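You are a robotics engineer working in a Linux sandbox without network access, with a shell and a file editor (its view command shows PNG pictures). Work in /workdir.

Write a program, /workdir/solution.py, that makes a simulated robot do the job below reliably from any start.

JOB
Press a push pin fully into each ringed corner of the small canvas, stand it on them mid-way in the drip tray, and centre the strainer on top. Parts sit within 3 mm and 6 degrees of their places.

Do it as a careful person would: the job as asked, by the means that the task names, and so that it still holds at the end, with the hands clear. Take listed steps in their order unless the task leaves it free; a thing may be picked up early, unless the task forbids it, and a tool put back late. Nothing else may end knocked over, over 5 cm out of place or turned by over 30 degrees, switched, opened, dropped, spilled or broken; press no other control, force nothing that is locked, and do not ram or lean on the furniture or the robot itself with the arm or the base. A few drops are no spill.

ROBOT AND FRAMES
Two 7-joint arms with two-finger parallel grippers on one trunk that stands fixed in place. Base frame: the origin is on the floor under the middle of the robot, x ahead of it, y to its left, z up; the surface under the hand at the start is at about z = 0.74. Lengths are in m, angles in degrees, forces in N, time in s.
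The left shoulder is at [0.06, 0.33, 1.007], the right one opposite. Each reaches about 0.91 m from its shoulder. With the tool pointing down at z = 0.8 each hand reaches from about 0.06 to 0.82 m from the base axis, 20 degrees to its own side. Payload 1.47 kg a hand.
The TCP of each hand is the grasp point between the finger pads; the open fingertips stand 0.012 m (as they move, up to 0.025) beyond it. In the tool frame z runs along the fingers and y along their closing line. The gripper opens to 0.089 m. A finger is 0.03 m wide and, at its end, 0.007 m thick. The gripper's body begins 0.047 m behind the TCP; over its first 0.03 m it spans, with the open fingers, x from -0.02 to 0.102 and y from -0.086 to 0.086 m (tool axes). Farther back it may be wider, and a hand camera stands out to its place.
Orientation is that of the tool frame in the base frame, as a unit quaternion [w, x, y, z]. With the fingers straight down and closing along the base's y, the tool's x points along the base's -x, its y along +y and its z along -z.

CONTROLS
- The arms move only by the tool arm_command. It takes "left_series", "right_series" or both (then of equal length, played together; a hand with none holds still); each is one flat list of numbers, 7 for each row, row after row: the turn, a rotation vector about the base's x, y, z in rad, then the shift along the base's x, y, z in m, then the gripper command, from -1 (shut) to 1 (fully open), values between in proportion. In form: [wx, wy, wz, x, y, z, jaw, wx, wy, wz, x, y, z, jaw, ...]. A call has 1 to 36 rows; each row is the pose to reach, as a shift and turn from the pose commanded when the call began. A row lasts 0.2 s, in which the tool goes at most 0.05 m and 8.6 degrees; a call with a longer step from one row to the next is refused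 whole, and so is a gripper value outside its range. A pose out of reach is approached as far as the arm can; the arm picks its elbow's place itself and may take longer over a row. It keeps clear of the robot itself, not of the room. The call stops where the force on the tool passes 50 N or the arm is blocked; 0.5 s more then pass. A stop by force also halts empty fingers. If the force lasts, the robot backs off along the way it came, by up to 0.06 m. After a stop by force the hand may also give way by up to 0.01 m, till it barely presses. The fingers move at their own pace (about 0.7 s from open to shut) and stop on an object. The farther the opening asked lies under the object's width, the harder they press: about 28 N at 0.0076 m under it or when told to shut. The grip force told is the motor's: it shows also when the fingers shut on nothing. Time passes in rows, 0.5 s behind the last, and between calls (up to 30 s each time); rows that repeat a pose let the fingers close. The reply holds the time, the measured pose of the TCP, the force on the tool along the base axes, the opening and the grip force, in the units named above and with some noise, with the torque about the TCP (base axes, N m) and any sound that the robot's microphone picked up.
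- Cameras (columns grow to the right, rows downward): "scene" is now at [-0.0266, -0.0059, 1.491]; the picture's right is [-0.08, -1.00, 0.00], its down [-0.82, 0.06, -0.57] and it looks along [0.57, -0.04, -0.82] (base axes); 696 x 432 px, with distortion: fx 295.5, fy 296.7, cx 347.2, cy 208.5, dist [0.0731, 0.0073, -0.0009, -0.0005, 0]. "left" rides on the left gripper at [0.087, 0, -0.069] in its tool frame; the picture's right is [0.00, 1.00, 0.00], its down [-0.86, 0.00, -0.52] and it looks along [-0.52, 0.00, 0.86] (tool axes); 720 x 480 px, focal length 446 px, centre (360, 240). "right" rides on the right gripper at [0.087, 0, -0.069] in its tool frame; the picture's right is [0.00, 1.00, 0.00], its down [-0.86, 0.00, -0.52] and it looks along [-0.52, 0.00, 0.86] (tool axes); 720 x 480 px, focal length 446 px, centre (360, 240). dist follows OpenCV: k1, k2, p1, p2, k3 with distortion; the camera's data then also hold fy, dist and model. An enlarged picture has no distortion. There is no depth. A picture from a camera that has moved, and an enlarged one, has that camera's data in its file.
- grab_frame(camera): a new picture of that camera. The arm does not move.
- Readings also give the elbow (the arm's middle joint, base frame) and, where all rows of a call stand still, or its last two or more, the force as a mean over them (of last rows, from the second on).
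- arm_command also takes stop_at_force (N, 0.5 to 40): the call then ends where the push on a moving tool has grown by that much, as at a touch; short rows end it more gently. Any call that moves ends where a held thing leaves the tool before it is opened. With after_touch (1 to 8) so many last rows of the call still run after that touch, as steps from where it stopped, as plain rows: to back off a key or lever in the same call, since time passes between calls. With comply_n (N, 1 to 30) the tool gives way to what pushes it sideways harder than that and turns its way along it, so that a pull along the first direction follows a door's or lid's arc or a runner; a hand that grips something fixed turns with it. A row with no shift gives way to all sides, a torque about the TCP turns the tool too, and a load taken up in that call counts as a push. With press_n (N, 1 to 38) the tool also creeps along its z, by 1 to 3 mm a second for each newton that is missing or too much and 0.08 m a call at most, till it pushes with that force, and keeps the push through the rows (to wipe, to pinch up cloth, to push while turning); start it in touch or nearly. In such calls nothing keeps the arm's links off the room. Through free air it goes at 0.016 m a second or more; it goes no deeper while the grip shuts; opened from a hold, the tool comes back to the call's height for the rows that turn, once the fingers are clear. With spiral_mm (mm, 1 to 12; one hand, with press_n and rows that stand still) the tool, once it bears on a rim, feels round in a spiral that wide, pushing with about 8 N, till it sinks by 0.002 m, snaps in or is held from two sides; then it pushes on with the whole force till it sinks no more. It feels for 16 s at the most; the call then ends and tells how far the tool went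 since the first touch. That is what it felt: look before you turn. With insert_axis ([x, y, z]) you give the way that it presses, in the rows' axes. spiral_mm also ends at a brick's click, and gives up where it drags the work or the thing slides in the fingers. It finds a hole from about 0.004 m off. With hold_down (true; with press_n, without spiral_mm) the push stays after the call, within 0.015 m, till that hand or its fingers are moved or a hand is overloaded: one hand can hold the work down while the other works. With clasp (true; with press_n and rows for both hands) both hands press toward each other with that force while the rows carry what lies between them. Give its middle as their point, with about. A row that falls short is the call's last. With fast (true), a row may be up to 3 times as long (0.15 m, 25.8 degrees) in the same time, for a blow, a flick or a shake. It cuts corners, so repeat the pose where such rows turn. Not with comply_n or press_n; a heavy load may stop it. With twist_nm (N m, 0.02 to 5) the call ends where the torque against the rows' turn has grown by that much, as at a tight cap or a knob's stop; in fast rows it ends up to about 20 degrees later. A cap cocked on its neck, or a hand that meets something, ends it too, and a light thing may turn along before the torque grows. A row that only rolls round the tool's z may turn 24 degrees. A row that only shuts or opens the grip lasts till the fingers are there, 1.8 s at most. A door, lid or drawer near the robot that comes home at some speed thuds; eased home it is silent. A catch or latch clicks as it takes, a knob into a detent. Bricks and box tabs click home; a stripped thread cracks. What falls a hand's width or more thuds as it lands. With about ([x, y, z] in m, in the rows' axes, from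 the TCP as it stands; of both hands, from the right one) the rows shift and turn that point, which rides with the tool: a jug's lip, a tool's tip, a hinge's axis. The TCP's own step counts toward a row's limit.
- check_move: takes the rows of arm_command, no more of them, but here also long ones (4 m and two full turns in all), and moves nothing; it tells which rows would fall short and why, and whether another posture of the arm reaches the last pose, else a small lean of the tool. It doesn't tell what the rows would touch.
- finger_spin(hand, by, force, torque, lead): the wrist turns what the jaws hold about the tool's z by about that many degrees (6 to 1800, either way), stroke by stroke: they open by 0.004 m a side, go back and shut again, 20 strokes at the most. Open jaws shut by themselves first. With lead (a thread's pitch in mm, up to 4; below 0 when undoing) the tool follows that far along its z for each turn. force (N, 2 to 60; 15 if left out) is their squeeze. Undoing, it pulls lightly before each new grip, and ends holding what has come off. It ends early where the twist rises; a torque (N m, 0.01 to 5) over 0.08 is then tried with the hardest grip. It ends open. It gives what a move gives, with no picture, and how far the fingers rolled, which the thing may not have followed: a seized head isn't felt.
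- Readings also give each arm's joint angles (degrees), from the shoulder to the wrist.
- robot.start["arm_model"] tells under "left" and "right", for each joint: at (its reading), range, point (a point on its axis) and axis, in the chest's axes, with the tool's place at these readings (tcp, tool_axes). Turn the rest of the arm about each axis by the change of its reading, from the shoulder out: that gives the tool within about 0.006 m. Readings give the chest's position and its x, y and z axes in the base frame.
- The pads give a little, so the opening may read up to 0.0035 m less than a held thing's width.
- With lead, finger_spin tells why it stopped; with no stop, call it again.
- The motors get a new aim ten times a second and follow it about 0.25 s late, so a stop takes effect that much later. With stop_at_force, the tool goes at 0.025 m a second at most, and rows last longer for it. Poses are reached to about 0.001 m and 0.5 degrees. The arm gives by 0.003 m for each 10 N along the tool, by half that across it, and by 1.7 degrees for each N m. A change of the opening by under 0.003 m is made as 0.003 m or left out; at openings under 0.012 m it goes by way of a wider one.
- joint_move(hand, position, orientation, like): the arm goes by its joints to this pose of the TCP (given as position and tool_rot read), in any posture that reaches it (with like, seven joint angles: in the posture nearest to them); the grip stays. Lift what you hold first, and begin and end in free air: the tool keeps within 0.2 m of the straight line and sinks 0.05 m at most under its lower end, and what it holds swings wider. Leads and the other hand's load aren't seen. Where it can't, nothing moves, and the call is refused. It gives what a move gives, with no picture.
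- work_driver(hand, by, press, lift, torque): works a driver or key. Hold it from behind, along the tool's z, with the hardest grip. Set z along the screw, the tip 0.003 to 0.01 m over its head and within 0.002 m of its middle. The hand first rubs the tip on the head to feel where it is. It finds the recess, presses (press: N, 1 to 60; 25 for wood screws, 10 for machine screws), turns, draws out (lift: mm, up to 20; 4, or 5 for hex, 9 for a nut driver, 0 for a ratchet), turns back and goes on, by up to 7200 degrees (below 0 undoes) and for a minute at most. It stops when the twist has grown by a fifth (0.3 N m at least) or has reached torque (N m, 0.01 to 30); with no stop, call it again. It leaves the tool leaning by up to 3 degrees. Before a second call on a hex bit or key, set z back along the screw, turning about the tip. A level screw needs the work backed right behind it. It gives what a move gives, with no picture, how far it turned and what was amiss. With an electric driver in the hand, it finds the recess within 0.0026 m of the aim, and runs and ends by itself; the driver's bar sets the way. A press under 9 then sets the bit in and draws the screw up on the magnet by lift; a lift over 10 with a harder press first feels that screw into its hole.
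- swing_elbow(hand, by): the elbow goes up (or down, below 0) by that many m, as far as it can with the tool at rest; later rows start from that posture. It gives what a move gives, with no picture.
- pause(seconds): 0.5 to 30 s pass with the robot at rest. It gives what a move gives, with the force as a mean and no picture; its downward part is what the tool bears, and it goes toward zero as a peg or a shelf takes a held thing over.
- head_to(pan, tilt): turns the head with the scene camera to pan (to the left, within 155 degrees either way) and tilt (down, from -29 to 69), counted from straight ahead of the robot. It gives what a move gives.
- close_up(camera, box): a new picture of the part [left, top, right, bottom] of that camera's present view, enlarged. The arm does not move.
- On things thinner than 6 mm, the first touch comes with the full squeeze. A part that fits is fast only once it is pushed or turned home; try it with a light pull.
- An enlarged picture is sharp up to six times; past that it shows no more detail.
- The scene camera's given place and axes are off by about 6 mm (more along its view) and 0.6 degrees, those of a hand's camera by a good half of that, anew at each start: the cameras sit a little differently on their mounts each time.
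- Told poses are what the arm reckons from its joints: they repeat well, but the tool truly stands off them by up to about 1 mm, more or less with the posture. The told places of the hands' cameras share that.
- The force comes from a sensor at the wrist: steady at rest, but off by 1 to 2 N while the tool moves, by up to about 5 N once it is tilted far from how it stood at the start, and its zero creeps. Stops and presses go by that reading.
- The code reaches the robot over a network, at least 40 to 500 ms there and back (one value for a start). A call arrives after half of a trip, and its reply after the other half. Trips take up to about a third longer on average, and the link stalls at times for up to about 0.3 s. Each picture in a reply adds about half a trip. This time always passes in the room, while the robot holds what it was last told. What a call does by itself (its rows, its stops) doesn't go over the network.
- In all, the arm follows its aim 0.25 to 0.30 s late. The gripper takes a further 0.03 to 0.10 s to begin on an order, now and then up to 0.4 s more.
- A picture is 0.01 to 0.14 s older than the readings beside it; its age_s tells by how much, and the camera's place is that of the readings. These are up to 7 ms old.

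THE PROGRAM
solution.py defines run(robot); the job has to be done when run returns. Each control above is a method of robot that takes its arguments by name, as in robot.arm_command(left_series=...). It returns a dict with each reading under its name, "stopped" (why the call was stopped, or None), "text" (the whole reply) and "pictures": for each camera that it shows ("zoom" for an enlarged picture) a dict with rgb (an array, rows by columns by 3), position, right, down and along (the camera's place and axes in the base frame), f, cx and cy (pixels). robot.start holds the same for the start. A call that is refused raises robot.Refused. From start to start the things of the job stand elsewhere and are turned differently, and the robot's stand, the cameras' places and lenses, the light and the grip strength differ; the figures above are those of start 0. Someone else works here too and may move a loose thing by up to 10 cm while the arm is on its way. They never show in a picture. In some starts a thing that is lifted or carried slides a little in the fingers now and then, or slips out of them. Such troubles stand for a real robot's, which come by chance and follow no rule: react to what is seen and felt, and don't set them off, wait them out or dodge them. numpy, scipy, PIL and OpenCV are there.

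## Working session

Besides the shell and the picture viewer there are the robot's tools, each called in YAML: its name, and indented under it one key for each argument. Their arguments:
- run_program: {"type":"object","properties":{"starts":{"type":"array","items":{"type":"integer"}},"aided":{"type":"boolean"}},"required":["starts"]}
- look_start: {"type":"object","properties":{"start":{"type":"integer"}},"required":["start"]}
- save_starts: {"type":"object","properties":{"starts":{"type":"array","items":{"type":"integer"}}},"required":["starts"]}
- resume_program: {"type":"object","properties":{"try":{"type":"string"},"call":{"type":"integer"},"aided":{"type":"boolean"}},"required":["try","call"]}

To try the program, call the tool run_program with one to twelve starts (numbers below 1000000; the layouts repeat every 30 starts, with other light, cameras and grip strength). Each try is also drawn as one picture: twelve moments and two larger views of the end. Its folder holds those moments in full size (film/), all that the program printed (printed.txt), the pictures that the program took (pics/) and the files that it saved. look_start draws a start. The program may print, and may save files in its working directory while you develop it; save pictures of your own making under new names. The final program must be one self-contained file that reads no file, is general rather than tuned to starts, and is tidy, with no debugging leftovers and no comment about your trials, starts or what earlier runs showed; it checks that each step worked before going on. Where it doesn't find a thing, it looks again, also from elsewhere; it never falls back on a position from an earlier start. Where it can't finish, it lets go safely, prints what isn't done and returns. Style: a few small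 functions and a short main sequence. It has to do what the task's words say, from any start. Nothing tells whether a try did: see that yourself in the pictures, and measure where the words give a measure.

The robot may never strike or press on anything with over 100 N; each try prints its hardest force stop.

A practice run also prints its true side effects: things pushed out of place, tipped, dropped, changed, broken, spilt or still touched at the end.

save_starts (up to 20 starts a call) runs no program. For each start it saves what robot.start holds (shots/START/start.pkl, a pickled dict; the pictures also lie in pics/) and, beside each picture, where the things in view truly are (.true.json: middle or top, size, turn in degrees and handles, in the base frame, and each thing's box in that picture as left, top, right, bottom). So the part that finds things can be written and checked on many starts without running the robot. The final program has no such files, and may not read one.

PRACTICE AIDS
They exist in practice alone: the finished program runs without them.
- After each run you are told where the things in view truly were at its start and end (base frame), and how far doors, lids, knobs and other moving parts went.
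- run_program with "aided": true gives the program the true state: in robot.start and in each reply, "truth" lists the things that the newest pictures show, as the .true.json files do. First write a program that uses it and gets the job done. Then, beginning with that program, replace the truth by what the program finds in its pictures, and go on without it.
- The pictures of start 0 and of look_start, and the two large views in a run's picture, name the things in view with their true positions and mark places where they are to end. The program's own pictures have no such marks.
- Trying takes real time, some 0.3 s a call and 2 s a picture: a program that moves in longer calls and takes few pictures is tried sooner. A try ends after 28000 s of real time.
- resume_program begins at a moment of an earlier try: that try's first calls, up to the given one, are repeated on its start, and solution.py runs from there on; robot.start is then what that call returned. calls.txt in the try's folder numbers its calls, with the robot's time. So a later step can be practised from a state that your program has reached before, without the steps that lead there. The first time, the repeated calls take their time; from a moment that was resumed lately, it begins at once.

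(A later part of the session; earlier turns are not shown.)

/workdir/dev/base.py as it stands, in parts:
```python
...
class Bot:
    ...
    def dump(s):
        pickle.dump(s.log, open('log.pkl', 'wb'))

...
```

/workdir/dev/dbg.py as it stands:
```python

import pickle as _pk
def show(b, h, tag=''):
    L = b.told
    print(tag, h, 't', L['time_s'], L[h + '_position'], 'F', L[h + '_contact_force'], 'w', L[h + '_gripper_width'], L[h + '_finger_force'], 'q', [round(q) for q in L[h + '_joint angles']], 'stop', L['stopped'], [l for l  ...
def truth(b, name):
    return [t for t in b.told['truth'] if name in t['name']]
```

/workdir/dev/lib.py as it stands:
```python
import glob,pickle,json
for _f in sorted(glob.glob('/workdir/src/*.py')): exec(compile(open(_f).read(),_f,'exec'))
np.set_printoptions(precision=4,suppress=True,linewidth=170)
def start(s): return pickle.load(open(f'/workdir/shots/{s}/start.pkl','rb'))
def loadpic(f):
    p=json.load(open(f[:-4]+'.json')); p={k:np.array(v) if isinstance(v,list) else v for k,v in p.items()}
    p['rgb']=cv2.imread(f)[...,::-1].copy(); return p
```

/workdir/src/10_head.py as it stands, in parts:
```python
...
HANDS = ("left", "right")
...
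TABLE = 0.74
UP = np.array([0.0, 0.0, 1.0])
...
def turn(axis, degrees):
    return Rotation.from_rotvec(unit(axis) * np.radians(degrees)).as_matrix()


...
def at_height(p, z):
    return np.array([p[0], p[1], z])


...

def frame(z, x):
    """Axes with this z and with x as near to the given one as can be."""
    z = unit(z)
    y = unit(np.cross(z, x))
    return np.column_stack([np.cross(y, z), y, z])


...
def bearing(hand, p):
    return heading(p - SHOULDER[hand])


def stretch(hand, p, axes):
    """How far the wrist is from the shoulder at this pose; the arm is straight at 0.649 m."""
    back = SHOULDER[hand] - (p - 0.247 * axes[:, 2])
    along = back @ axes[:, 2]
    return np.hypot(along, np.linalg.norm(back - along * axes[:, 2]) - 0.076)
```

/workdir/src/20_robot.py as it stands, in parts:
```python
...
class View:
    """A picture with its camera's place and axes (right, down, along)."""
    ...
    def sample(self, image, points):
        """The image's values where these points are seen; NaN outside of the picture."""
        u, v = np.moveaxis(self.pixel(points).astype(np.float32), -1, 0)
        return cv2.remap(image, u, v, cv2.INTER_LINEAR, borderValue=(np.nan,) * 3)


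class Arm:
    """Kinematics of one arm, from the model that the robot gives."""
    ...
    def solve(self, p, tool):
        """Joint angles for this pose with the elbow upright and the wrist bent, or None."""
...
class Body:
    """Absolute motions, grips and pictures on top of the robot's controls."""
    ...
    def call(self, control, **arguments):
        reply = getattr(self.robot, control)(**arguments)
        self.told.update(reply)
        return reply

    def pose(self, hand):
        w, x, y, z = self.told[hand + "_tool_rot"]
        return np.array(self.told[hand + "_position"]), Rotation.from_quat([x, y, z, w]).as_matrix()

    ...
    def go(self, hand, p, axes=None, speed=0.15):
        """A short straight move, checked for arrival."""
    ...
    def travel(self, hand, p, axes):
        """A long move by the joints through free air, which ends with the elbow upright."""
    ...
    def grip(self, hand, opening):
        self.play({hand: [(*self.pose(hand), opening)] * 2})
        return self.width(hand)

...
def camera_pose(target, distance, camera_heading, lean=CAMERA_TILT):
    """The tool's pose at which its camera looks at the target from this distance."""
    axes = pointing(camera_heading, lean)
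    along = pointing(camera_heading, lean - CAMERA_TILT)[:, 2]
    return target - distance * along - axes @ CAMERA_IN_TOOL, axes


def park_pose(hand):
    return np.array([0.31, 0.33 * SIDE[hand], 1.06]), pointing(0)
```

run_program:
  starts: [0]

```text
start 0: the program crashed; ended at 10 s after 4 calls; force stops 0; side effects: none; picture: runs/007_start0/film.png
truly, at the start (base frame, m): small white canvas middle [0.416, 0.024, 0.748], turned -154.0 degrees; pouring strainer middle [0.657, -0.296, 0.757], turned 119.0 degrees; large push pin middle [0.692, 0.063, 0.751], turned 120.0 degrees; large push pin middle [0.614, -0.099, 0.751], turned -146.0 degrees; large push pin middle [0.635, 0.179, 0.747], turned 140.0 degrees; large push pin middle [0.513, 0.114, 0.747], turned -121.0 degrees; cork block middle [0.553, 0.15, 0.75], turned -45.0 degrees; drip tray middle [0.677, -0.038, 0.747], turned -45.0 degrees; medium divider middle [0.776, -0.291, 0.775], turned -45.0 degrees
truly, at the end (base frame, m): small white canvas middle [0.416, 0.024, 0.748], turned -154.0 degrees; pouring strainer middle [0.657, -0.296, 0.757], turned 119.0 degrees; large push pin middle [0.692, 0.063, 0.751], turned 120.0 degrees; large push pin middle [0.614, -0.099, 0.751], turned -146.0 degrees; large push pin middle [0.635, 0.179, 0.747], turned 140.0 degrees; large push pin middle [0.513, 0.114, 0.747], turned -121.0 degrees; cork block middle [0.553, 0.15, 0.75], turned -45.0 degrees
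 left t 5.1 [0.3097, 0.3301, 1.0601] F [-0.1, -0.3, 0.1] w 0.0887 0.0 q [0, -46, 0, 139, 0, 87, 0] stop None []
[  0. -46.   0. 139.  -0.  87.   0.]
 right t 10.1 [0.3099, -0.3295, 1.0596] F [0.0, 0.1, -0.1] w 0.0887 0.0 q [0, -46, 0, 139, 0, 86, 0] stop None []
[ -0. -46.  -0. 139.  -0.  87.  -0.]
Traceback (most recent call last):
  File "solution.py", line 303, in run
    b.travel('right', P1, R); show(b, 'right'); print(b.arms['right'].solve(P1, R).round())
    ~~~~~~~~^^^^^^^^^^^^^^^^
  File "solution.py", line 232, in travel
    raise Trouble(f"the {hand} hand can't reach its place")
<run_path>.Trouble: the right hand can't reach its place
```

```bash
cd /workdir; cat > dev/t2.py <<'E'
exec(open('dev/lib.py').read())
D=pickle.load(open(sorted(glob.glob('runs/*/data.pkl'))[-1],'rb'))
out=[]
for k,(p,(P,R)) in enumerate(D):
    v=View(p); Z,U=np.meshgrid(np.arange(-.20,.06,.00025),np.arange(-.11,.11,.00025)); ax=R[:,1] if k<2 else R[:,0]
    im=np.nan_to_num(v.sample(v.rgb,P+Z[...,None]*R[:,2]+U[...,None]*ax)); im=(255*(im/255)**.6).astype(np.uint8)
    for z in range(0,im.shape[1],80): im[::4,z]=(255,0,0)
    for u in range(40,im.shape[0],80): im[u,::4]=(255,0,0)
    out.append(im)
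cv2.imwrite('dev/m.png',np.hstack(out[1:])[...,::-1])
E
python3 dev/t2.py
```

```text
Traceback (most recent call last):
  File "/workdir/dev/t2.py", line 2, in <module>
    D=pickle.load(open(sorted(glob.glob('runs/*/data.pkl'))[-1],'rb'))
                       ~~~~~~~~~~~~~~~~~~~~~~~~~~~~~~~~~~~~^^^^
IndexError: list index out of range
```

View /workdir/dev/m.png

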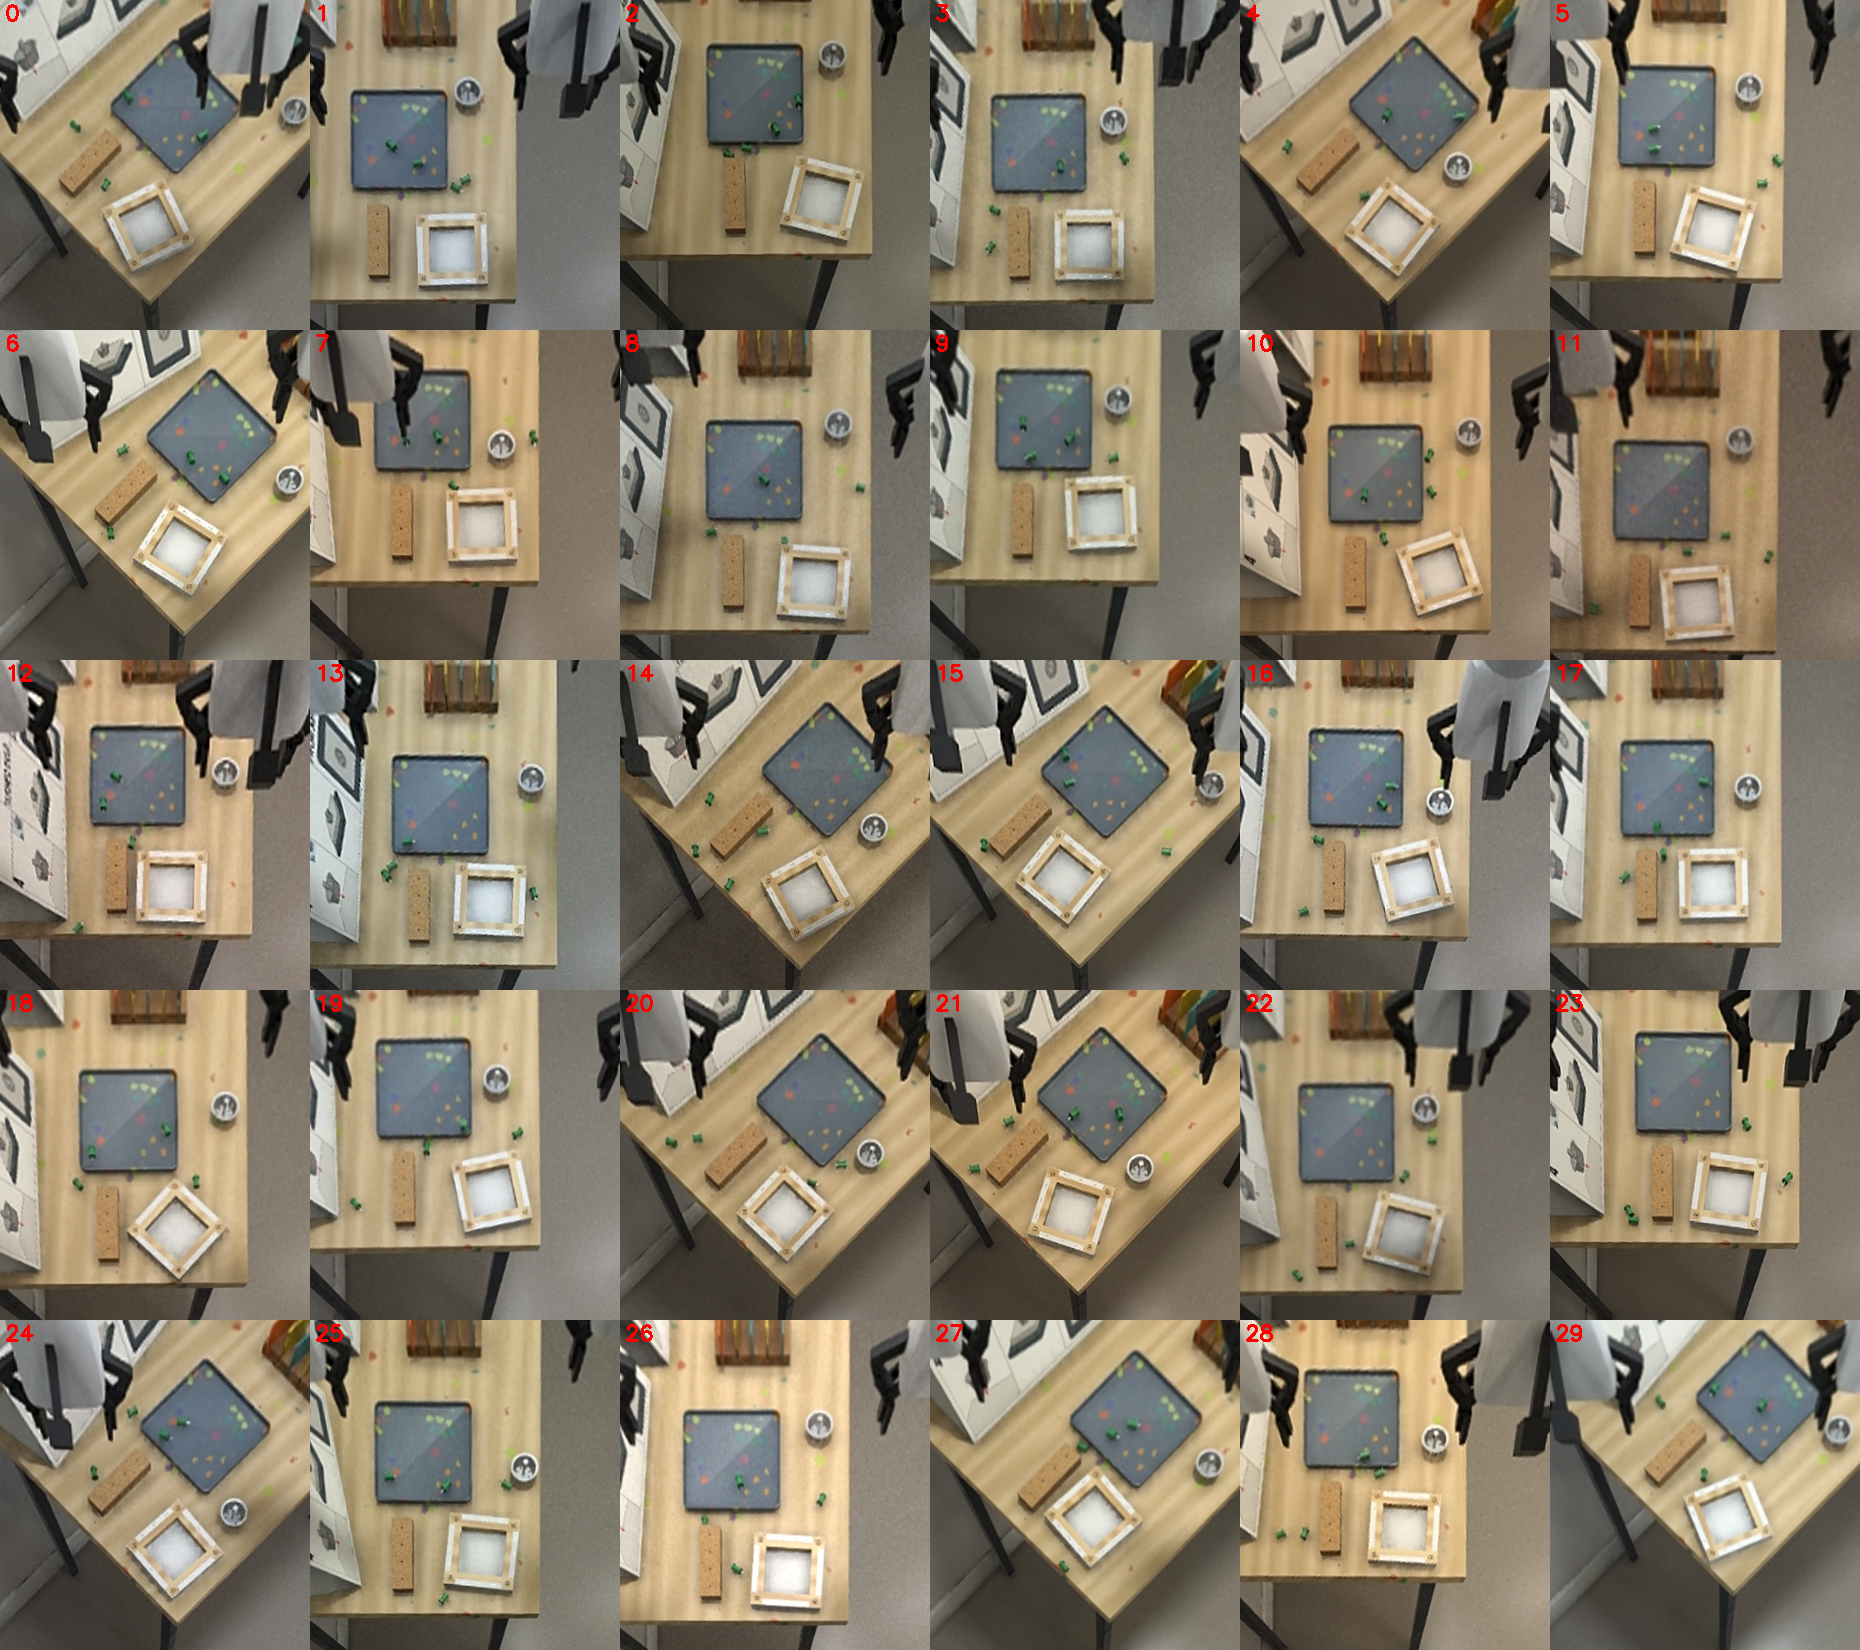

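```bash
cd /workdir; cat > dev/e3.py <<'E'

def run(robot):
    b = Body(robot)
    for h in HANDS:
        b.go(h, at_height(b.pose(h)[0], 1.06)); b.travel(h, *park_pose(h))
    r = b.call('head_to', pan=0, tilt=30)
    sc = b.call('grab_frame', camera='scene')['pictures']['scene']
    P = sc['position'] + sc['along'] * 0.62
    out = []
    for x, w in ((sc['along'], .089), (sc['along'], .02), (sc['down'], .02)):
        R = frame(-sc['right'], -x)
        P1 = P + R[:, 2] * .07
        b.travel('right', P1, R); show(b, 'right'); print(b.arms['right'].solve(P1, R).round())
        b.grip('right', w)
        r = b.call('close_up', camera='scene', box=[347-87, 208-54, 347+87, 208+54])
        out.append((r['pictures']['zoom'], b.pose('right')))
    _pk.dump(out, open('data.pkl', 'wb'))
E
cat src/10_head.py src/20_robot.py dev/dbg.py dev/e3.py > solution.py; rm dev/m.png
```

```text
(no output)
```

run_program:
  starts: [0]

```text
start 0: the program crashed; ended at 12 s after 6 calls; force stops 0; side effects: none; picture: runs/008_start0/film.png
truly, at the start (base frame, m): small white canvas middle [0.416, 0.024, 0.748], turned -154.0 degrees; pouring strainer middle [0.657, -0.296, 0.757], turned 119.0 degrees; large push pin middle [0.692, 0.063, 0.751], turned 120.0 degrees; large push pin middle [0.614, -0.099, 0.751], turned -146.0 degrees; large push pin middle [0.635, 0.179, 0.747], turned 140.0 degrees; large push pin middle [0.513, 0.114, 0.747], turned -121.0 degrees; cork block middle [0.553, 0.15, 0.75], turned -45.0 degrees; drip tray middle [0.677, -0.038, 0.747], turned -45.0 degrees; medium divider middle [0.776, -0.291, 0.775], turned -45.0 degrees
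truly, at the end (base frame, m): small white canvas middle [0.416, 0.024, 0.748], turned -154.0 degrees; pouring strainer middle [0.657, -0.296, 0.757], turned 119.0 degrees; large push pin middle [0.692, 0.063, 0.751], turned 120.0 degrees; large push pin middle [0.614, -0.099, 0.751], turned -146.0 degrees; large push pin middle [0.635, 0.179, 0.747], turned 140.0 degrees; large push pin middle [0.513, 0.114, 0.747], turned -121.0 degrees; cork block middle [0.553, 0.15, 0.75], turned -45.0 degrees
Traceback (most recent call last):
  File "solution.py", line 304, in run
    b.travel('right', P1, R); show(b, 'right'); print(b.arms['right'].solve(P1, R).round())
    ~~~~~~~~^^^^^^^^^^^^^^^^
  File "solution.py", line 232, in travel
    raise Trouble(f"the {hand} hand can't reach its place")
<run_path>.Trouble: the right hand can't reach its place
```

```bash
cd /workdir; python3 dev/t2.py
```

```text
Traceback (most recent call last):
  File "/workdir/dev/t2.py", line 2, in <module>
    D=pickle.load(open(sorted(glob.glob('runs/*/data.pkl'))[-1],'rb'))
                       ~~~~~~~~~~~~~~~~~~~~~~~~~~~~~~~~~~~~^^^^
IndexError: list index out of range
```

View /workdir/dev/m.png

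```text
The path /workdir/dev/m.png does not exist. Please provide a valid path.
```

```bash
cd /workdir; cat > dev/t1.py <<'E'
exec(open('dev/lib.py').read())
st=start(0); A=Arm('right',st)
sc=loadpic(sorted(glob.glob('runs/008_start0/pics/*scene.png'))[-1])
for d in (.5,.62,.7):
  for rot in (0,20,40,60):
    P = sc['position'] + sc['along'] * d
    z=turn(sc['along'],-rot)@-sc['right']; 
    res=[]
    for x in (sc['along'],-sc['along'],np.cross(z,sc['along']),-np.cross(z,sc['along'])):
        R=frame(z,x); q=A.solve(P+.07*z,R); res.append(None if q is None else q.round().astype(int).tolist())
    print(d,rot,z.round(2),round(stretch('right',P+.07*z,R),3),res)
E
python3 dev/t1.py
```

```text
0.5 0 [0. 1. 0.] 0.41 [[27, -14, 0, 118, 97, 63, 15], [27, -14, 0, 118, 97, 63, -165], [27, -14, 0, 118, 97, 63, 105], [27, -14, 0, 118, 97, 63, -75]]
0.5 20 [-0.17  0.94 -0.3 ] 0.462 [[25, -9, 0, 107, 74, 74, 28], [25, -9, 0, 107, 74, 74, -152], [25, -9, 0, 107, 74, 74, 118], [25, -9, 0, 107, 74, 74, -62]]
0.5 40 [-0.32  0.77 -0.56] 0.524 [[25, -1, 0, 91, 56, 88, 38], [25, -1, 0, 91, 56, 88, -142], [25, -1, 0, 91, 56, 88, 128], [25, -1, 0, 91, 56, 88, -52]]
0.5 60 [-0.43  0.5  -0.75] 0.587 [[27, 10, 0, 71, 42, 106, 45], [27, 10, 0, 71, 42, 106, -135], [27, 10, 0, 71, 42, 106, 135], [27, 10, 0, 71, 42, 106, -45]]
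0.62 0 [0. 1. 0.] 0.466 [[21, 5, 0, 105, 98, 70, 8], None, [21, 5, 0, 105, 98, 70, 98], [21, 5, 0, 105, 98, 70, -82]]
0.62 20 [-0.17  0.94 -0.3 ] 0.514 [[20, 10, 0, 93, 75, 77, 22], [20, 10, 0, 93, 75, 77, -158], [20, 10, 0, 93, 75, 77, 112], [20, 10, 0, 93, 75, 77, -68]]
0.62 40 [-0.32  0.77 -0.56] 0.57 [[20, 18, 0, 76, 56, 90, 32], [20, 18, 0, 76, 56, 90, -148], [20, 18, 0, 76, 56, 90, 122], [20, 18, 0, 76, 56, 90, -58]]
0.62 60 [-0.43  0.5  -0.75] 0.628 [[22, 31, 0, 50, 41, 109, 41], [22, 31, 0, 50, 41, 109, -139], [22, 31, 0, 50, 41, 109, 131], [22, 31, 0, 50, 41, 109, -49]]
0.7 0 [0. 1. 0.] 0.514 [[18, 20, 0, 92, 97, 73, 7], None, [18, 20, 0, 92, 97, 73, 97], [18, 20, 0, 92, 97, 73, -83]]
0.7 20 [-0.17  0.94 -0.3 ] 0.558 [[17, 24, 0, 79, 75, 79, 20], [17, 24, 0, 79, 75, 79, -160], [17, 24, 0, 79, 75, 79, 110], [17, 24, 0, 79, 75, 79, -70]]
0.7 40 [-0.32  0.77 -0.56] 0.611 [[18, 34, 0, 59, 56, 93, 32], [18, 34, 0, 59, 56, 93, -148], [18, 34, 0, 59, 56, 93, 122], [18, 34, 0, 59, 56, 93, -58]]
0.7 60 [-0.43  0.5  -0.75] 0.665 [None, None, None, None]
```

```bash
cd /workdir; python3 - <<'E'
s=open('dev/e3.py').read()
s=s.replace("for x, w in ((sc['along'], .089), (sc['along'], .02), (sc['down'], .02)):","z=turn(sc['along'],-20)@-sc['right']\n    for x, w in ((-sc['along'], .089), (-sc['along'], .02), (np.cross(z,sc['along']), .02)):").replace("frame(-sc['right'], -x)","frame(z, x)")
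open('dev/e3.py','w').write(s)
E
cat src/10_head.py src/20_robot.py dev/dbg.py dev/e3.py > solution.py
```

```text
(no output)
```

run_program:
  starts: [0]

```text
start 0: the program ran to its end; ended at 28 s after 15 calls; force stops 0; side effects: none; picture: runs/009_start0/film.png
truly, at the start (base frame, m): small white canvas middle [0.416, 0.024, 0.748], turned -154.0 degrees; pouring strainer middle [0.657, -0.296, 0.757], turned 119.0 degrees; large push pin middle [0.692, 0.063, 0.751], turned 120.0 degrees; large push pin middle [0.614, -0.099, 0.751], turned -146.0 degrees; large push pin middle [0.635, 0.179, 0.747], turned 140.0 degrees; large push pin middle [0.513, 0.114, 0.747], turned -121.0 degrees; cork block middle [0.553, 0.15, 0.75], turned -45.0 degrees; drip tray middle [0.677, -0.038, 0.747], turned -45.0 degrees; medium divider middle [0.776, -0.291, 0.775], turned -45.0 degrees
truly, at the end (base frame, m): small white canvas middle [0.416, 0.024, 0.748], turned -154.0 degrees; pouring strainer middle [0.657, -0.296, 0.757], turned 119.0 degrees; large push pin middle [0.692, 0.063, 0.751], turned 120.0 degrees; large push pin middle [0.614, -0.099, 0.751], turned -146.0 degrees; large push pin middle [0.635, 0.179, 0.747], turned 140.0 degrees; large push pin middle [0.513, 0.114, 0.747], turned -121.0 degrees; cork block middle [0.553, 0.15, 0.75], turned -45.0 degrees
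 right t 15.9 [0.5182, 0.0657, 1.1976] F [0.0, -0.7, 0.4] w 0.0887 0.1 q [17, 10, 3, 94, 75, 76, -159] stop None []
[  20.   10.    0.   93.   75.   77. -159.]
 right t 18.3 [0.5182, 0.0656, 1.1977] F [0.0, -0.7, 0.3] w 0.0887 0.2 q [17, 10, 3, 94, 75, 76, -158] stop None []
[  20.   10.    0.   93.   75.   77. -159.]
 right t 26.3 [0.5182, 0.0658, 1.1974] F [0.1, -0.5, -0.1] w 0.0195 0.0 q [19, 10, 2, 94, 75, 77, 111] stop None []
[ 20.  10.   0.  93.  75.  77. 111.]
```

```bash
cd /workdir; python3 dev/t2.py
```

```text
(no output)
```

View /workdir/dev/m.png

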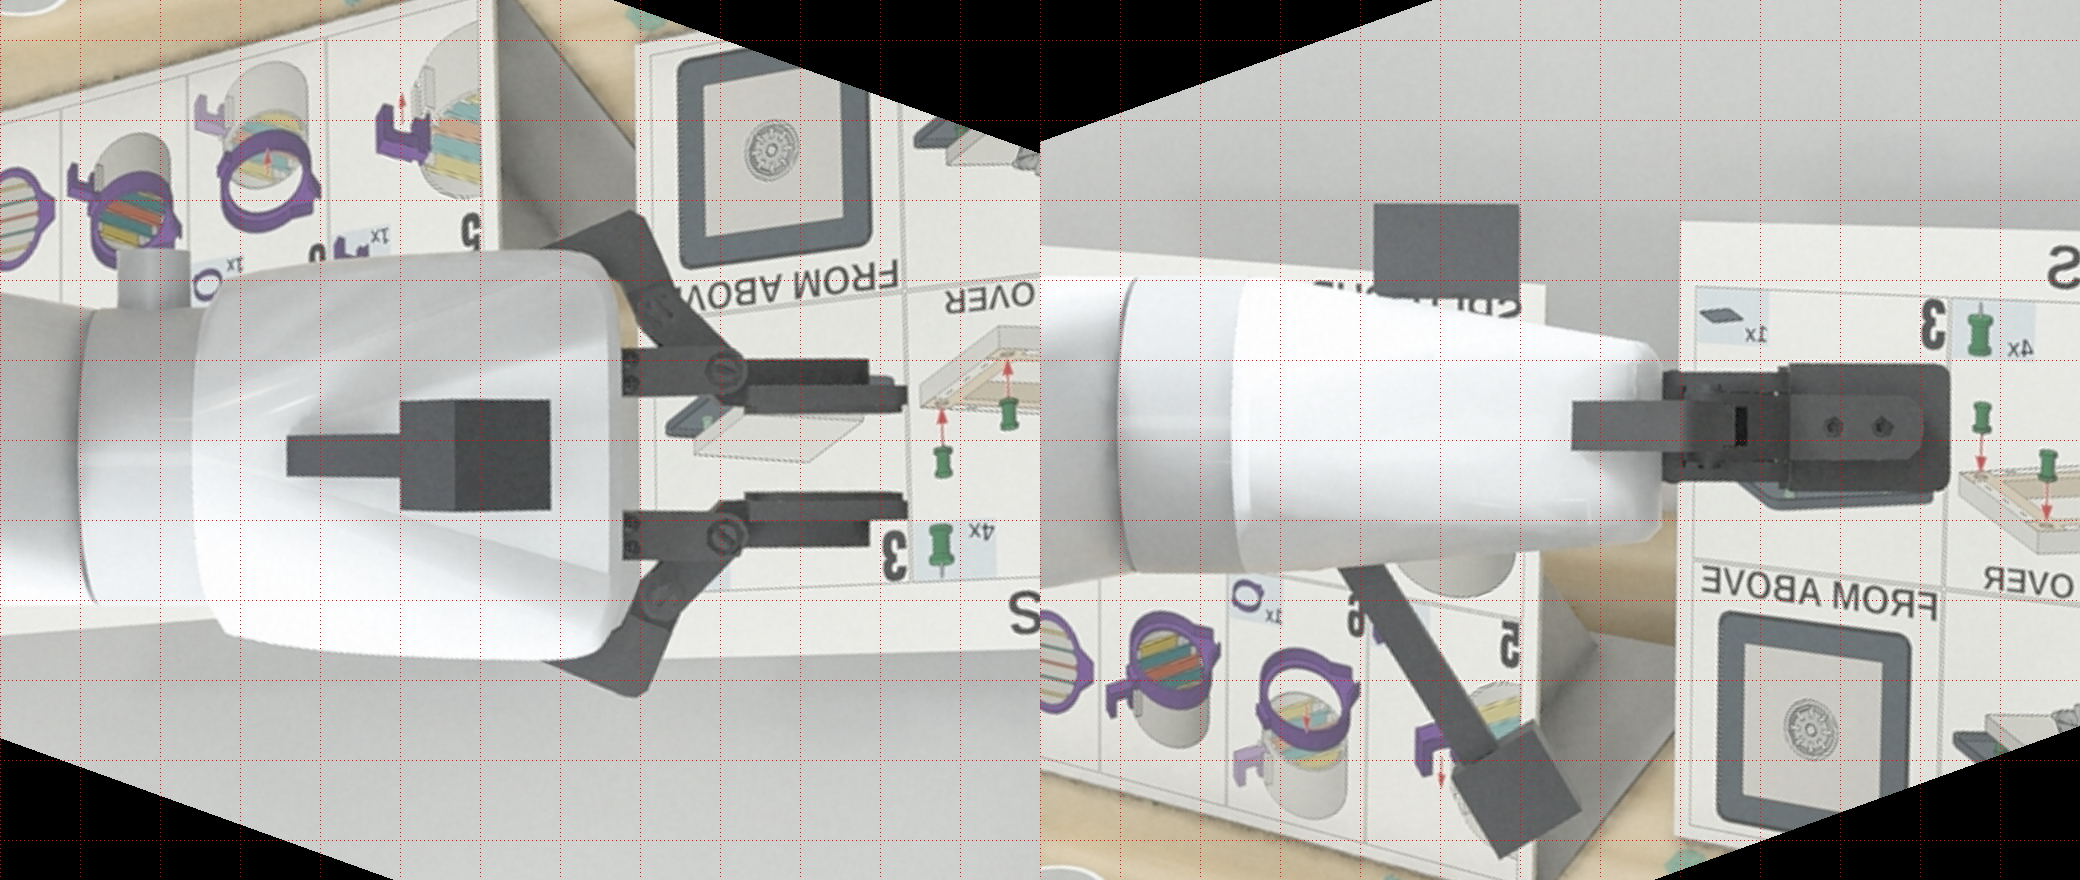

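```bash
cd /workdir; cat > dev/e2.py <<'E'

def run(robot):
    b = Body(robot)
    T = {}
    def seen():
        tr = b.told['truth']
        for t in (tr['things'] if isinstance(tr, dict) else tr): T[(t['name'], tuple(t['centre']))] = t
    seen()
    meta = {}
    def look(h, tag, at=None, zoom=6):
        v = b.look(h, at, zoom); seen(); meta[tag] = (h, v.picture, at); return v
    def view(h, P, d, opts):
        for rel, lean in opts:
            pose = camera_pose(P, d, bearing(h, P) + rel, lean)
            if b.arms[h].solve(*pose) is not None:
                b.travel(h, *pose); return True
        print('no view', h, P, d)
    down = [(r, 31) for r in (0, 30, -30, 60, -60, 90, -90)]
    for h in HANDS:
        b.go(h, at_height(b.pose(h)[0], 1.06)); b.travel(h, *park_pose(h))
    view('right', np.array([.45, 0.03, TABLE]), .48, down); look('right', 'survey0')
    view('right', np.array([.70, -0.03, TABLE]), .48, down); look('right', 'survey1')
    cv = np.array([t for t in T.values() if 'white canvas' in t['name']][0]['centre'])
    cv[2] = .757
    pins = [np.array(t['centre']) for t in T.values() if 'pin' in t['name']]
    for i, P in enumerate(pins):
        for k, opts in enumerate([[(-s*r, 35) for r in (0, 30, 60, 90, 120) for s in (1,-1)], [(0, 0), (0, 10), (0, 20), (60, 20)]]):
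            if view('right', P, .22, opts): look('right', f'pin{i}_{k}', P)
        look('right', f'pinwide{i}')
    for n, d, z in (('tray', .36, None), ('cork', .3, None), ('strainer', .24, 4)):
        P = np.array([t for t in T.values() if n in t['name']][0]['centre'])
        if view('right', P, d, down): look('right', n, P if z else None, z)
    if view('right', P, d, [(r,l) for l in (0,10,20) for r in (0,90,-90)]): look('right', 'strainer2', P, 4)
    for h in ('right', 'left'):
        if h == 'left':
            b.travel('right', *park_pose('right'))
            view('left', np.array([.55, .2, TABLE]), .48, [(r, 31) for r in (0,-30,30,60,90)]); look('left', 'survey2')
        for k, (rel, lean) in enumerate([(0, 5), (90, 35), (-90, 35)]):
            if view(h, cv, .28, [(rel, lean), (rel, lean-15), (rel*.6, lean)]): look(h, f'cal{h}{k}')
    b.travel('left', *park_pose('left'))
    for k,(h,p,at) in meta.items(): p['rgb']=cv2.imencode('.png',p['rgb'])[1]
    _pk.dump((meta, list(T.values())), open('data.pkl', 'wb'))
E
cat src/10_head.py src/20_robot.py dev/dbg.py dev/e2.py > solution.py
```

```text
(no output)
```

run_program:
  starts: [0,2,17,19,11,23]
  aided: true

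```text
start 0: the program ran to its end; ended at 87 s after 52 calls; force stops 0; side effects: none; picture: runs/010_start0/film.png
truly, at the start (base frame, m): small white canvas middle [0.416, 0.024, 0.748], turned -154.0 degrees; pouring strainer middle [0.657, -0.296, 0.757], turned 119.0 degrees; large push pin middle [0.692, 0.063, 0.751], turned 120.0 degrees; large push pin middle [0.614, -0.099, 0.751], turned -146.0 degrees; large push pin middle [0.635, 0.179, 0.747], turned 140.0 degrees; large push pin middle [0.513, 0.114, 0.747], turned -121.0 degrees; cork block middle [0.553, 0.15, 0.75], turned -45.0 degrees; drip tray middle [0.677, -0.038, 0.747], turned -45.0 degrees; medium divider middle [0.776, -0.291, 0.775], turned -45.0 degrees
truly, at the end (base frame, m): small white canvas middle [0.416, 0.024, 0.748], turned -154.0 degrees; pouring strainer middle [0.657, -0.296, 0.757], turned 119.0 degrees; large push pin middle [0.692, 0.063, 0.751], turned 120.0 degrees; large push pin middle [0.614, -0.099, 0.751], turned -146.0 degrees; large push pin middle [0.635, 0.179, 0.747], turned 140.0 degrees; large push pin middle [0.513, 0.114, 0.747], turned -121.0 degrees; cork block middle [0.553, 0.15, 0.75], turned -45.0 degrees

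start 2: the program crashed; ended at 72 s after 48 calls; force stops 0; side effects: none; picture: runs/010_start2/film.png
truly, at the start (base frame, m): small white canvas middle [0.476, -0.091, 0.748], turned -15.0 degrees; pouring strainer middle [0.778, -0.115, 0.757], turned -131.0 degrees; large push pin middle [0.632, 0.011, 0.751], turned 116.0 degrees; large push pin middle [0.589, 0.067, 0.747], turned 163.0 degrees; large push pin middle [0.579, 0.115, 0.747], turned -31.0 degrees; large push pin middle [0.685, -0.041, 0.751], turned 98.0 degrees; canvas leaflet middle [0.636, 0.345, 0.873], turned -11.0 degrees; cork block middle [0.485, 0.097, 0.75], turned 0.0 degrees; drip tray middle [0.705, 0.052, 0.747], turned 0.0 degrees
truly, at the end (base frame, m): small white canvas middle [0.476, -0.091, 0.748], turned -15.0 degrees; pouring strainer middle [0.778, -0.115, 0.757], turned -131.0 degrees; large push pin middle [0.632, 0.011, 0.751], turned 116.0 degrees; large push pin middle [0.589, 0.067, 0.747], turned 163.0 degrees; large push pin middle [0.579, 0.115, 0.747], turned -31.0 degrees; large push pin middle [0.685, -0.041, 0.751], turned 98.0 degrees; cork block middle [0.485, 0.097, 0.75], turned 0.0 degrees; drip tray middle [0.705, 0.052, 0.747], turned 0.0 degrees
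Traceback (most recent call last):
  File "solution.py", line 330, in run
    if view(h, cv, .28, [(rel, lean), (rel, lean-15), (rel*.6, lean)]): look(h, f'cal{h}{k}')
       ~~~~^^^^^^^^^^^^^^^^^^^^^^^^^^^^^^^^^^^^^^^^^^^^^^^^^^^^^^^^^^^
  File "solution.py", line 307, in view
    b.travel(h, *pose); return True
    ~~~~~~~~^^^^^^^^^^
  File "solution.py", line 234, in travel
    self.call("joint_move", hand=hand, position=p.tolist(), orientation=[w, x, y, z], like=joints.tolist())
    ~~~~~~~~~^^^^^^^^^^^^^^^^^^^^^^^^^^^^^^^^^^^^^^^^^^^^^^^^^^^^^^^^^^^^^^^^^^^^^^^^^^^^^^^^^^^^^^^^^^^^^^
  File "solution.py", line 180, in call
    reply = getattr(self.robot, control)(**arguments)
Refused: it found no way there; nothing moved

start 17: the program ran to its end; ended at 71 s after 52 calls; force stops 0; side effects: none; picture: runs/010_start17/film.png
truly, at the start (base frame, m): small white canvas middle [0.438, 0.0, 0.748], turned 1.0 degrees; pouring strainer middle [0.645, -0.076, 0.757], turned 110.0 degrees; large push pin middle [0.455, 0.2, 0.747], turned 46.0 degrees; large push pin middle [0.666, 0.017, 0.751], turned 169.0 degrees; large push pin middle [0.567, 0.124, 0.753], turned -90.0 degrees; large push pin middle [0.506, 0.11, 0.754], turned -12.0 degrees; canvas leaflet middle [0.578, 0.383, 0.873], turned -2.0 degrees; cork block middle [0.435, 0.147, 0.75], turned 0.0 degrees; drip tray middle [0.655, 0.102, 0.747], turned 0.0 degrees
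truly, at the end (base frame, m): small white canvas middle [0.438, 0.0, 0.748], turned 1.0 degrees; pouring strainer middle [0.645, -0.076, 0.757], turned 110.0 degrees; large push pin middle [0.455, 0.2, 0.747], turned 46.0 degrees; large push pin middle [0.666, 0.017, 0.751], turned 169.0 degrees; large push pin middle [0.567, 0.124, 0.753], turned -90.0 degrees; large push pin middle [0.506, 0.11, 0.754], turned -12.0 degrees; canvas leaflet middle [0.578, 0.383, 0.873], turned -2.0 degrees; cork block middle [0.435, 0.147, 0.75], turned 0.0 degrees

start 19: the program ran to its end; ended at 88 s after 52 calls; force stops 0; side effects: none; picture: runs/010_start19/film.png
truly, at the start (base frame, m): small white canvas middle [0.476, -0.043, 0.748], turned 11.0 degrees; pouring strainer middle [0.712, -0.057, 0.757], turned -119.0 degrees; large push pin middle [0.603, -0.099, 0.747], turned 34.0 degrees; large push pin middle [0.571, 0.098, 0.747], turned 87.0 degrees; large push pin middle [0.61, 0.016, 0.758], turned -79.0 degrees; large push pin middle [0.454, 0.254, 0.747], turned 129.0 degrees; cork block middle [0.485, 0.147, 0.75], turned 0.0 degrees; canvas leaflet middle [0.639, 0.395, 0.873], turned 1.0 degrees
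truly, at the end (base frame, m): small white canvas middle [0.476, -0.043, 0.748], turned 11.0 degrees; pouring strainer middle [0.712, -0.057, 0.757], turned -119.0 degrees; large push pin middle [0.603, -0.099, 0.747], turned 34.0 degrees; large push pin middle [0.571, 0.098, 0.747], turned 87.0 degrees; large push pin middle [0.61, 0.016, 0.758], turned -79.0 degrees; large push pin middle [0.454, 0.254, 0.747], turned 129.0 degrees; cork block middle [0.485, 0.147, 0.75], turned 0.0 degrees; canvas leaflet middle [0.639, 0.395, 0.873], turned 1.0 degrees

start 11: the program crashed; ended at 34 s after 26 calls; force stops 0; side effects: none; picture: runs/010_start11/film.png
truly, at the start (base frame, m): small white canvas middle [0.312, 0.023, 0.748], turned 96.0 degrees; pouring strainer middle [0.656, -0.066, 0.757], turned 155.0 degrees; large push pin middle [0.427, 0.042, 0.747], turned 179.0 degrees; large push pin middle [0.463, -0.042, 0.747], turned 176.0 degrees; large push pin middle [0.421, -0.134, 0.747], turned -115.0 degrees; large push pin middle [0.304, 0.247, 0.747], turned -102.0 degrees; canvas leaflet middle [0.491, 0.376, 0.873], turned 2.0 degrees; cork block middle [0.335, 0.147, 0.75], turned 0.0 degrees; drip tray middle [0.555, 0.102, 0.747], turned 0.0 degrees
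truly, at the end (base frame, m): small white canvas middle [0.312, 0.023, 0.748], turned 96.0 degrees; pouring strainer middle [0.656, -0.066, 0.757], turned 155.0 degrees; large push pin middle [0.427, 0.042, 0.747], turned 179.0 degrees; large push pin middle [0.463, -0.042, 0.747], turned 176.0 degrees; large push pin middle [0.304, 0.247, 0.747], turned -102.0 degrees; cork block middle [0.335, 0.147, 0.75], turned 0.0 degrees; canvas leaflet middle [0.491, 0.376, 0.873], turned 2.0 degrees; drip tray middle [0.555, 0.102, 0.747], turned 0.0 degrees
Traceback (most recent call last):
  File "solution.py", line 319, in run
    if view('right', P, .22, opts): look('right', f'pin{i}_{k}', P)
       ~~~~^^^^^^^^^^^^^^^^^^^^^^^
  File "solution.py", line 307, in view
    b.travel(h, *pose); return True
    ~~~~~~~~^^^^^^^^^^
  File "solution.py", line 234, in travel
    self.call("joint_move", hand=hand, position=p.tolist(), orientation=[w, x, y, z], like=joints.tolist())
    ~~~~~~~~~^^^^^^^^^^^^^^^^^^^^^^^^^^^^^^^^^^^^^^^^^^^^^^^^^^^^^^^^^^^^^^^^^^^^^^^^^^^^^^^^^^^^^^^^^^^^^^
  File "solution.py", line 180, in call
    reply = getattr(self.robot, control)(**arguments)
Refused: it found no way there; nothing moved

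start 23: the program ran to its end; ended at 75 s after 50 calls; force stops 0; side effects: none; picture: runs/010_start23/film.png
truly, at the start (base frame, m): small white canvas middle [0.467, -0.046, 0.748], turned -8.0 degrees; pouring strainer middle [0.843, -0.125, 0.757], turned 140.0 degrees; large push pin middle [0.432, 0.173, 0.747], turned -61.0 degrees; large push pin middle [0.622, -0.083, 0.747], turned -65.0 degrees; large push pin middle [0.409, 0.165, 0.747], turned -4.0 degrees; large push pin middle [0.498, -0.172, 0.747], turned 49.0 degrees; cork block middle [0.485, 0.097, 0.75], turned 0.0 degrees; canvas leaflet middle [0.63, 0.324, 0.873], turned 1.0 degrees; drip tray middle [0.705, 0.052, 0.747], turned 0.0 degrees
truly, at the end (base frame, m): small white canvas middle [0.467, -0.046, 0.748], turned -8.0 degrees; pouring strainer middle [0.843, -0.125, 0.757], turned 140.0 degrees; large push pin middle [0.432, 0.173, 0.747], turned -61.0 degrees; large push pin middle [0.622, -0.083, 0.747], turned -65.0 degrees; large push pin middle [0.409, 0.165, 0.747], turned -4.0 degrees; large push pin middle [0.498, -0.172, 0.747], turned 49.0 degrees; canvas leaflet middle [0.63, 0.324, 0.873], turned 1.0 degrees; cork block middle [0.485, 0.097, 0.75], turned 0.0 degrees
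no view right [ 0.843 -0.125  0.757] 0.24
```

```bash
cd /workdir; cat >> dev/lib.py <<'E'
def data(run):
    meta,T=pickle.load(open(f'/workdir/runs/{run}/data.pkl','rb'))
    for k,(h,p,at) in meta.items(): p['rgb']=cv2.imdecode(p['rgb'],1)
    return meta,T
def mont(ims,cols,sc=.5,out='/workdir/dev/m.png',names=None):
    o=[]
    for k,i in enumerate(ims):
        i=np.nan_to_num(i)
        if i.ndim==2: i=np.dstack([i]*3)
        i=cv2.resize(np.clip(i,0,255).astype(np.uint8),None,fx=sc,fy=sc,interpolation=cv2.INTER_AREA)
        if names: cv2.putText(i,str(names[k]),(3,14),0,.45,(255,0,0),1)
        o.append(i)
    H=max(i.shape[0] for i in o);W=max(i.shape[1] for i in o)
    o=[np.pad(i,((0,H-i.shape[0]),(0,W-i.shape[1]),(0,0))) for i in o]
    while len(o)%cols:o.append(o[0]*0)
    cv2.imwrite(out,np.vstack([np.hstack(o[i:i+cols]) for i in range(0,len(o),cols)])[...,::-1])
E
python3 - <<'E'
exec(open('dev/lib.py').read())
a,_=data('010_start17'); b,_=data('010_start19')
L=[(a,'survey0'),(a,'survey1'),(a,'survey2'),(a,'pin2_0'),(a,'pin2_1'),(a,'pin3_1'),(b,'pin2_0'),(b,'pin2_1'),(b,'pin1_0'),(b,'tray'),(b,'strainer'),(b,'strainer2')]
mont([d[k][1]['rgb'] for d,k in L],3,.7,names=[k for d,k in L])
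E
```

```text
(no output)
```

View /workdir/dev/m.png

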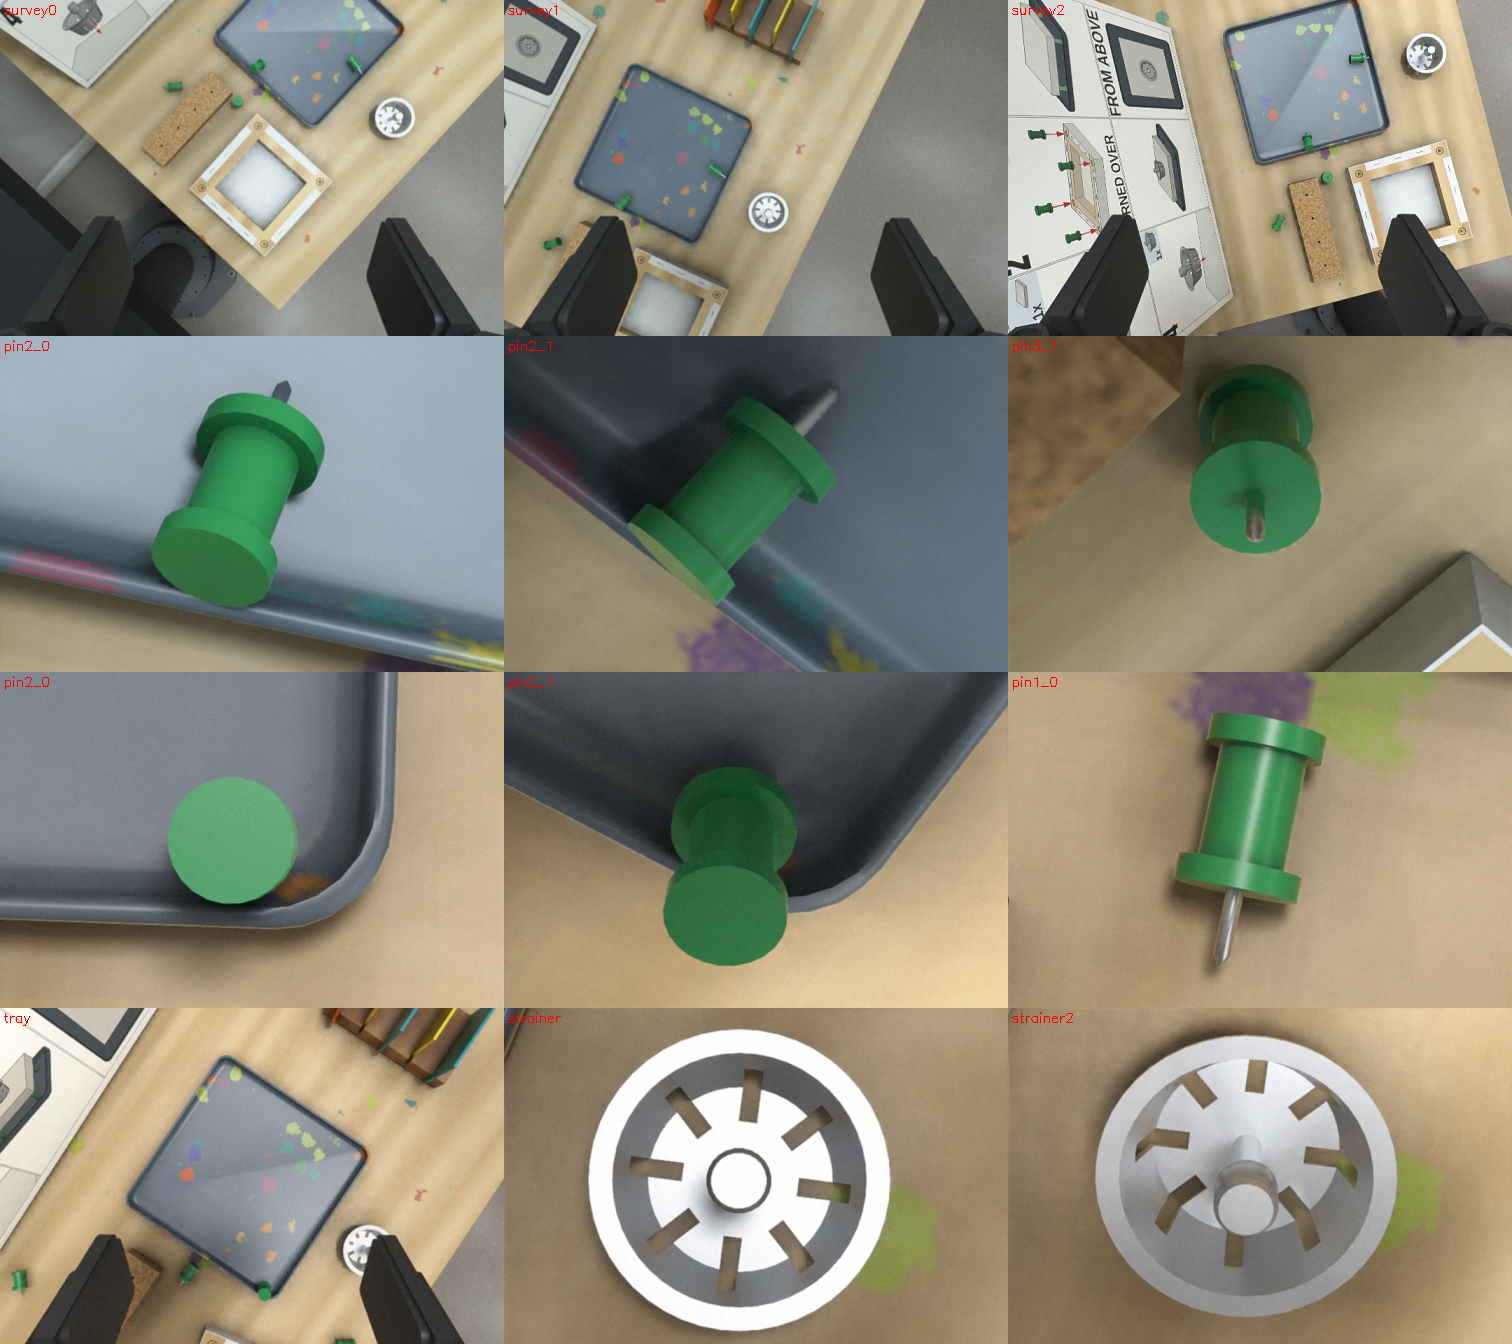

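```bash
cd /workdir; python3 - <<'E'
exec(open('dev/lib.py').read())
a,T=data('010_start17'); 
out=[]
def rect(v,c,yaw,z,half,res):
    X,Y=np.meshgrid(np.arange(-half,half,res),np.arange(-half,half,res))
    P=np.stack([X,Y,X*0],-1)@turn(UP,yaw).T+at_height(c,z)
    im=np.nan_to_num(v.sample(v.rgb,P))
    n=round(.01/res); im[::n,::4]=(255,0,0); im[::4,::n]=(255,0,0)
    return im
out.append(rect(View(a['calright1'][1]),[.438,0],1,.757,.09,.00025))
out.append(rect(View(a['tray'][1]),[.655,.102],0,.754,.12,.01/30))
mont(out,2,1)
E
```

```text
(no output)
```

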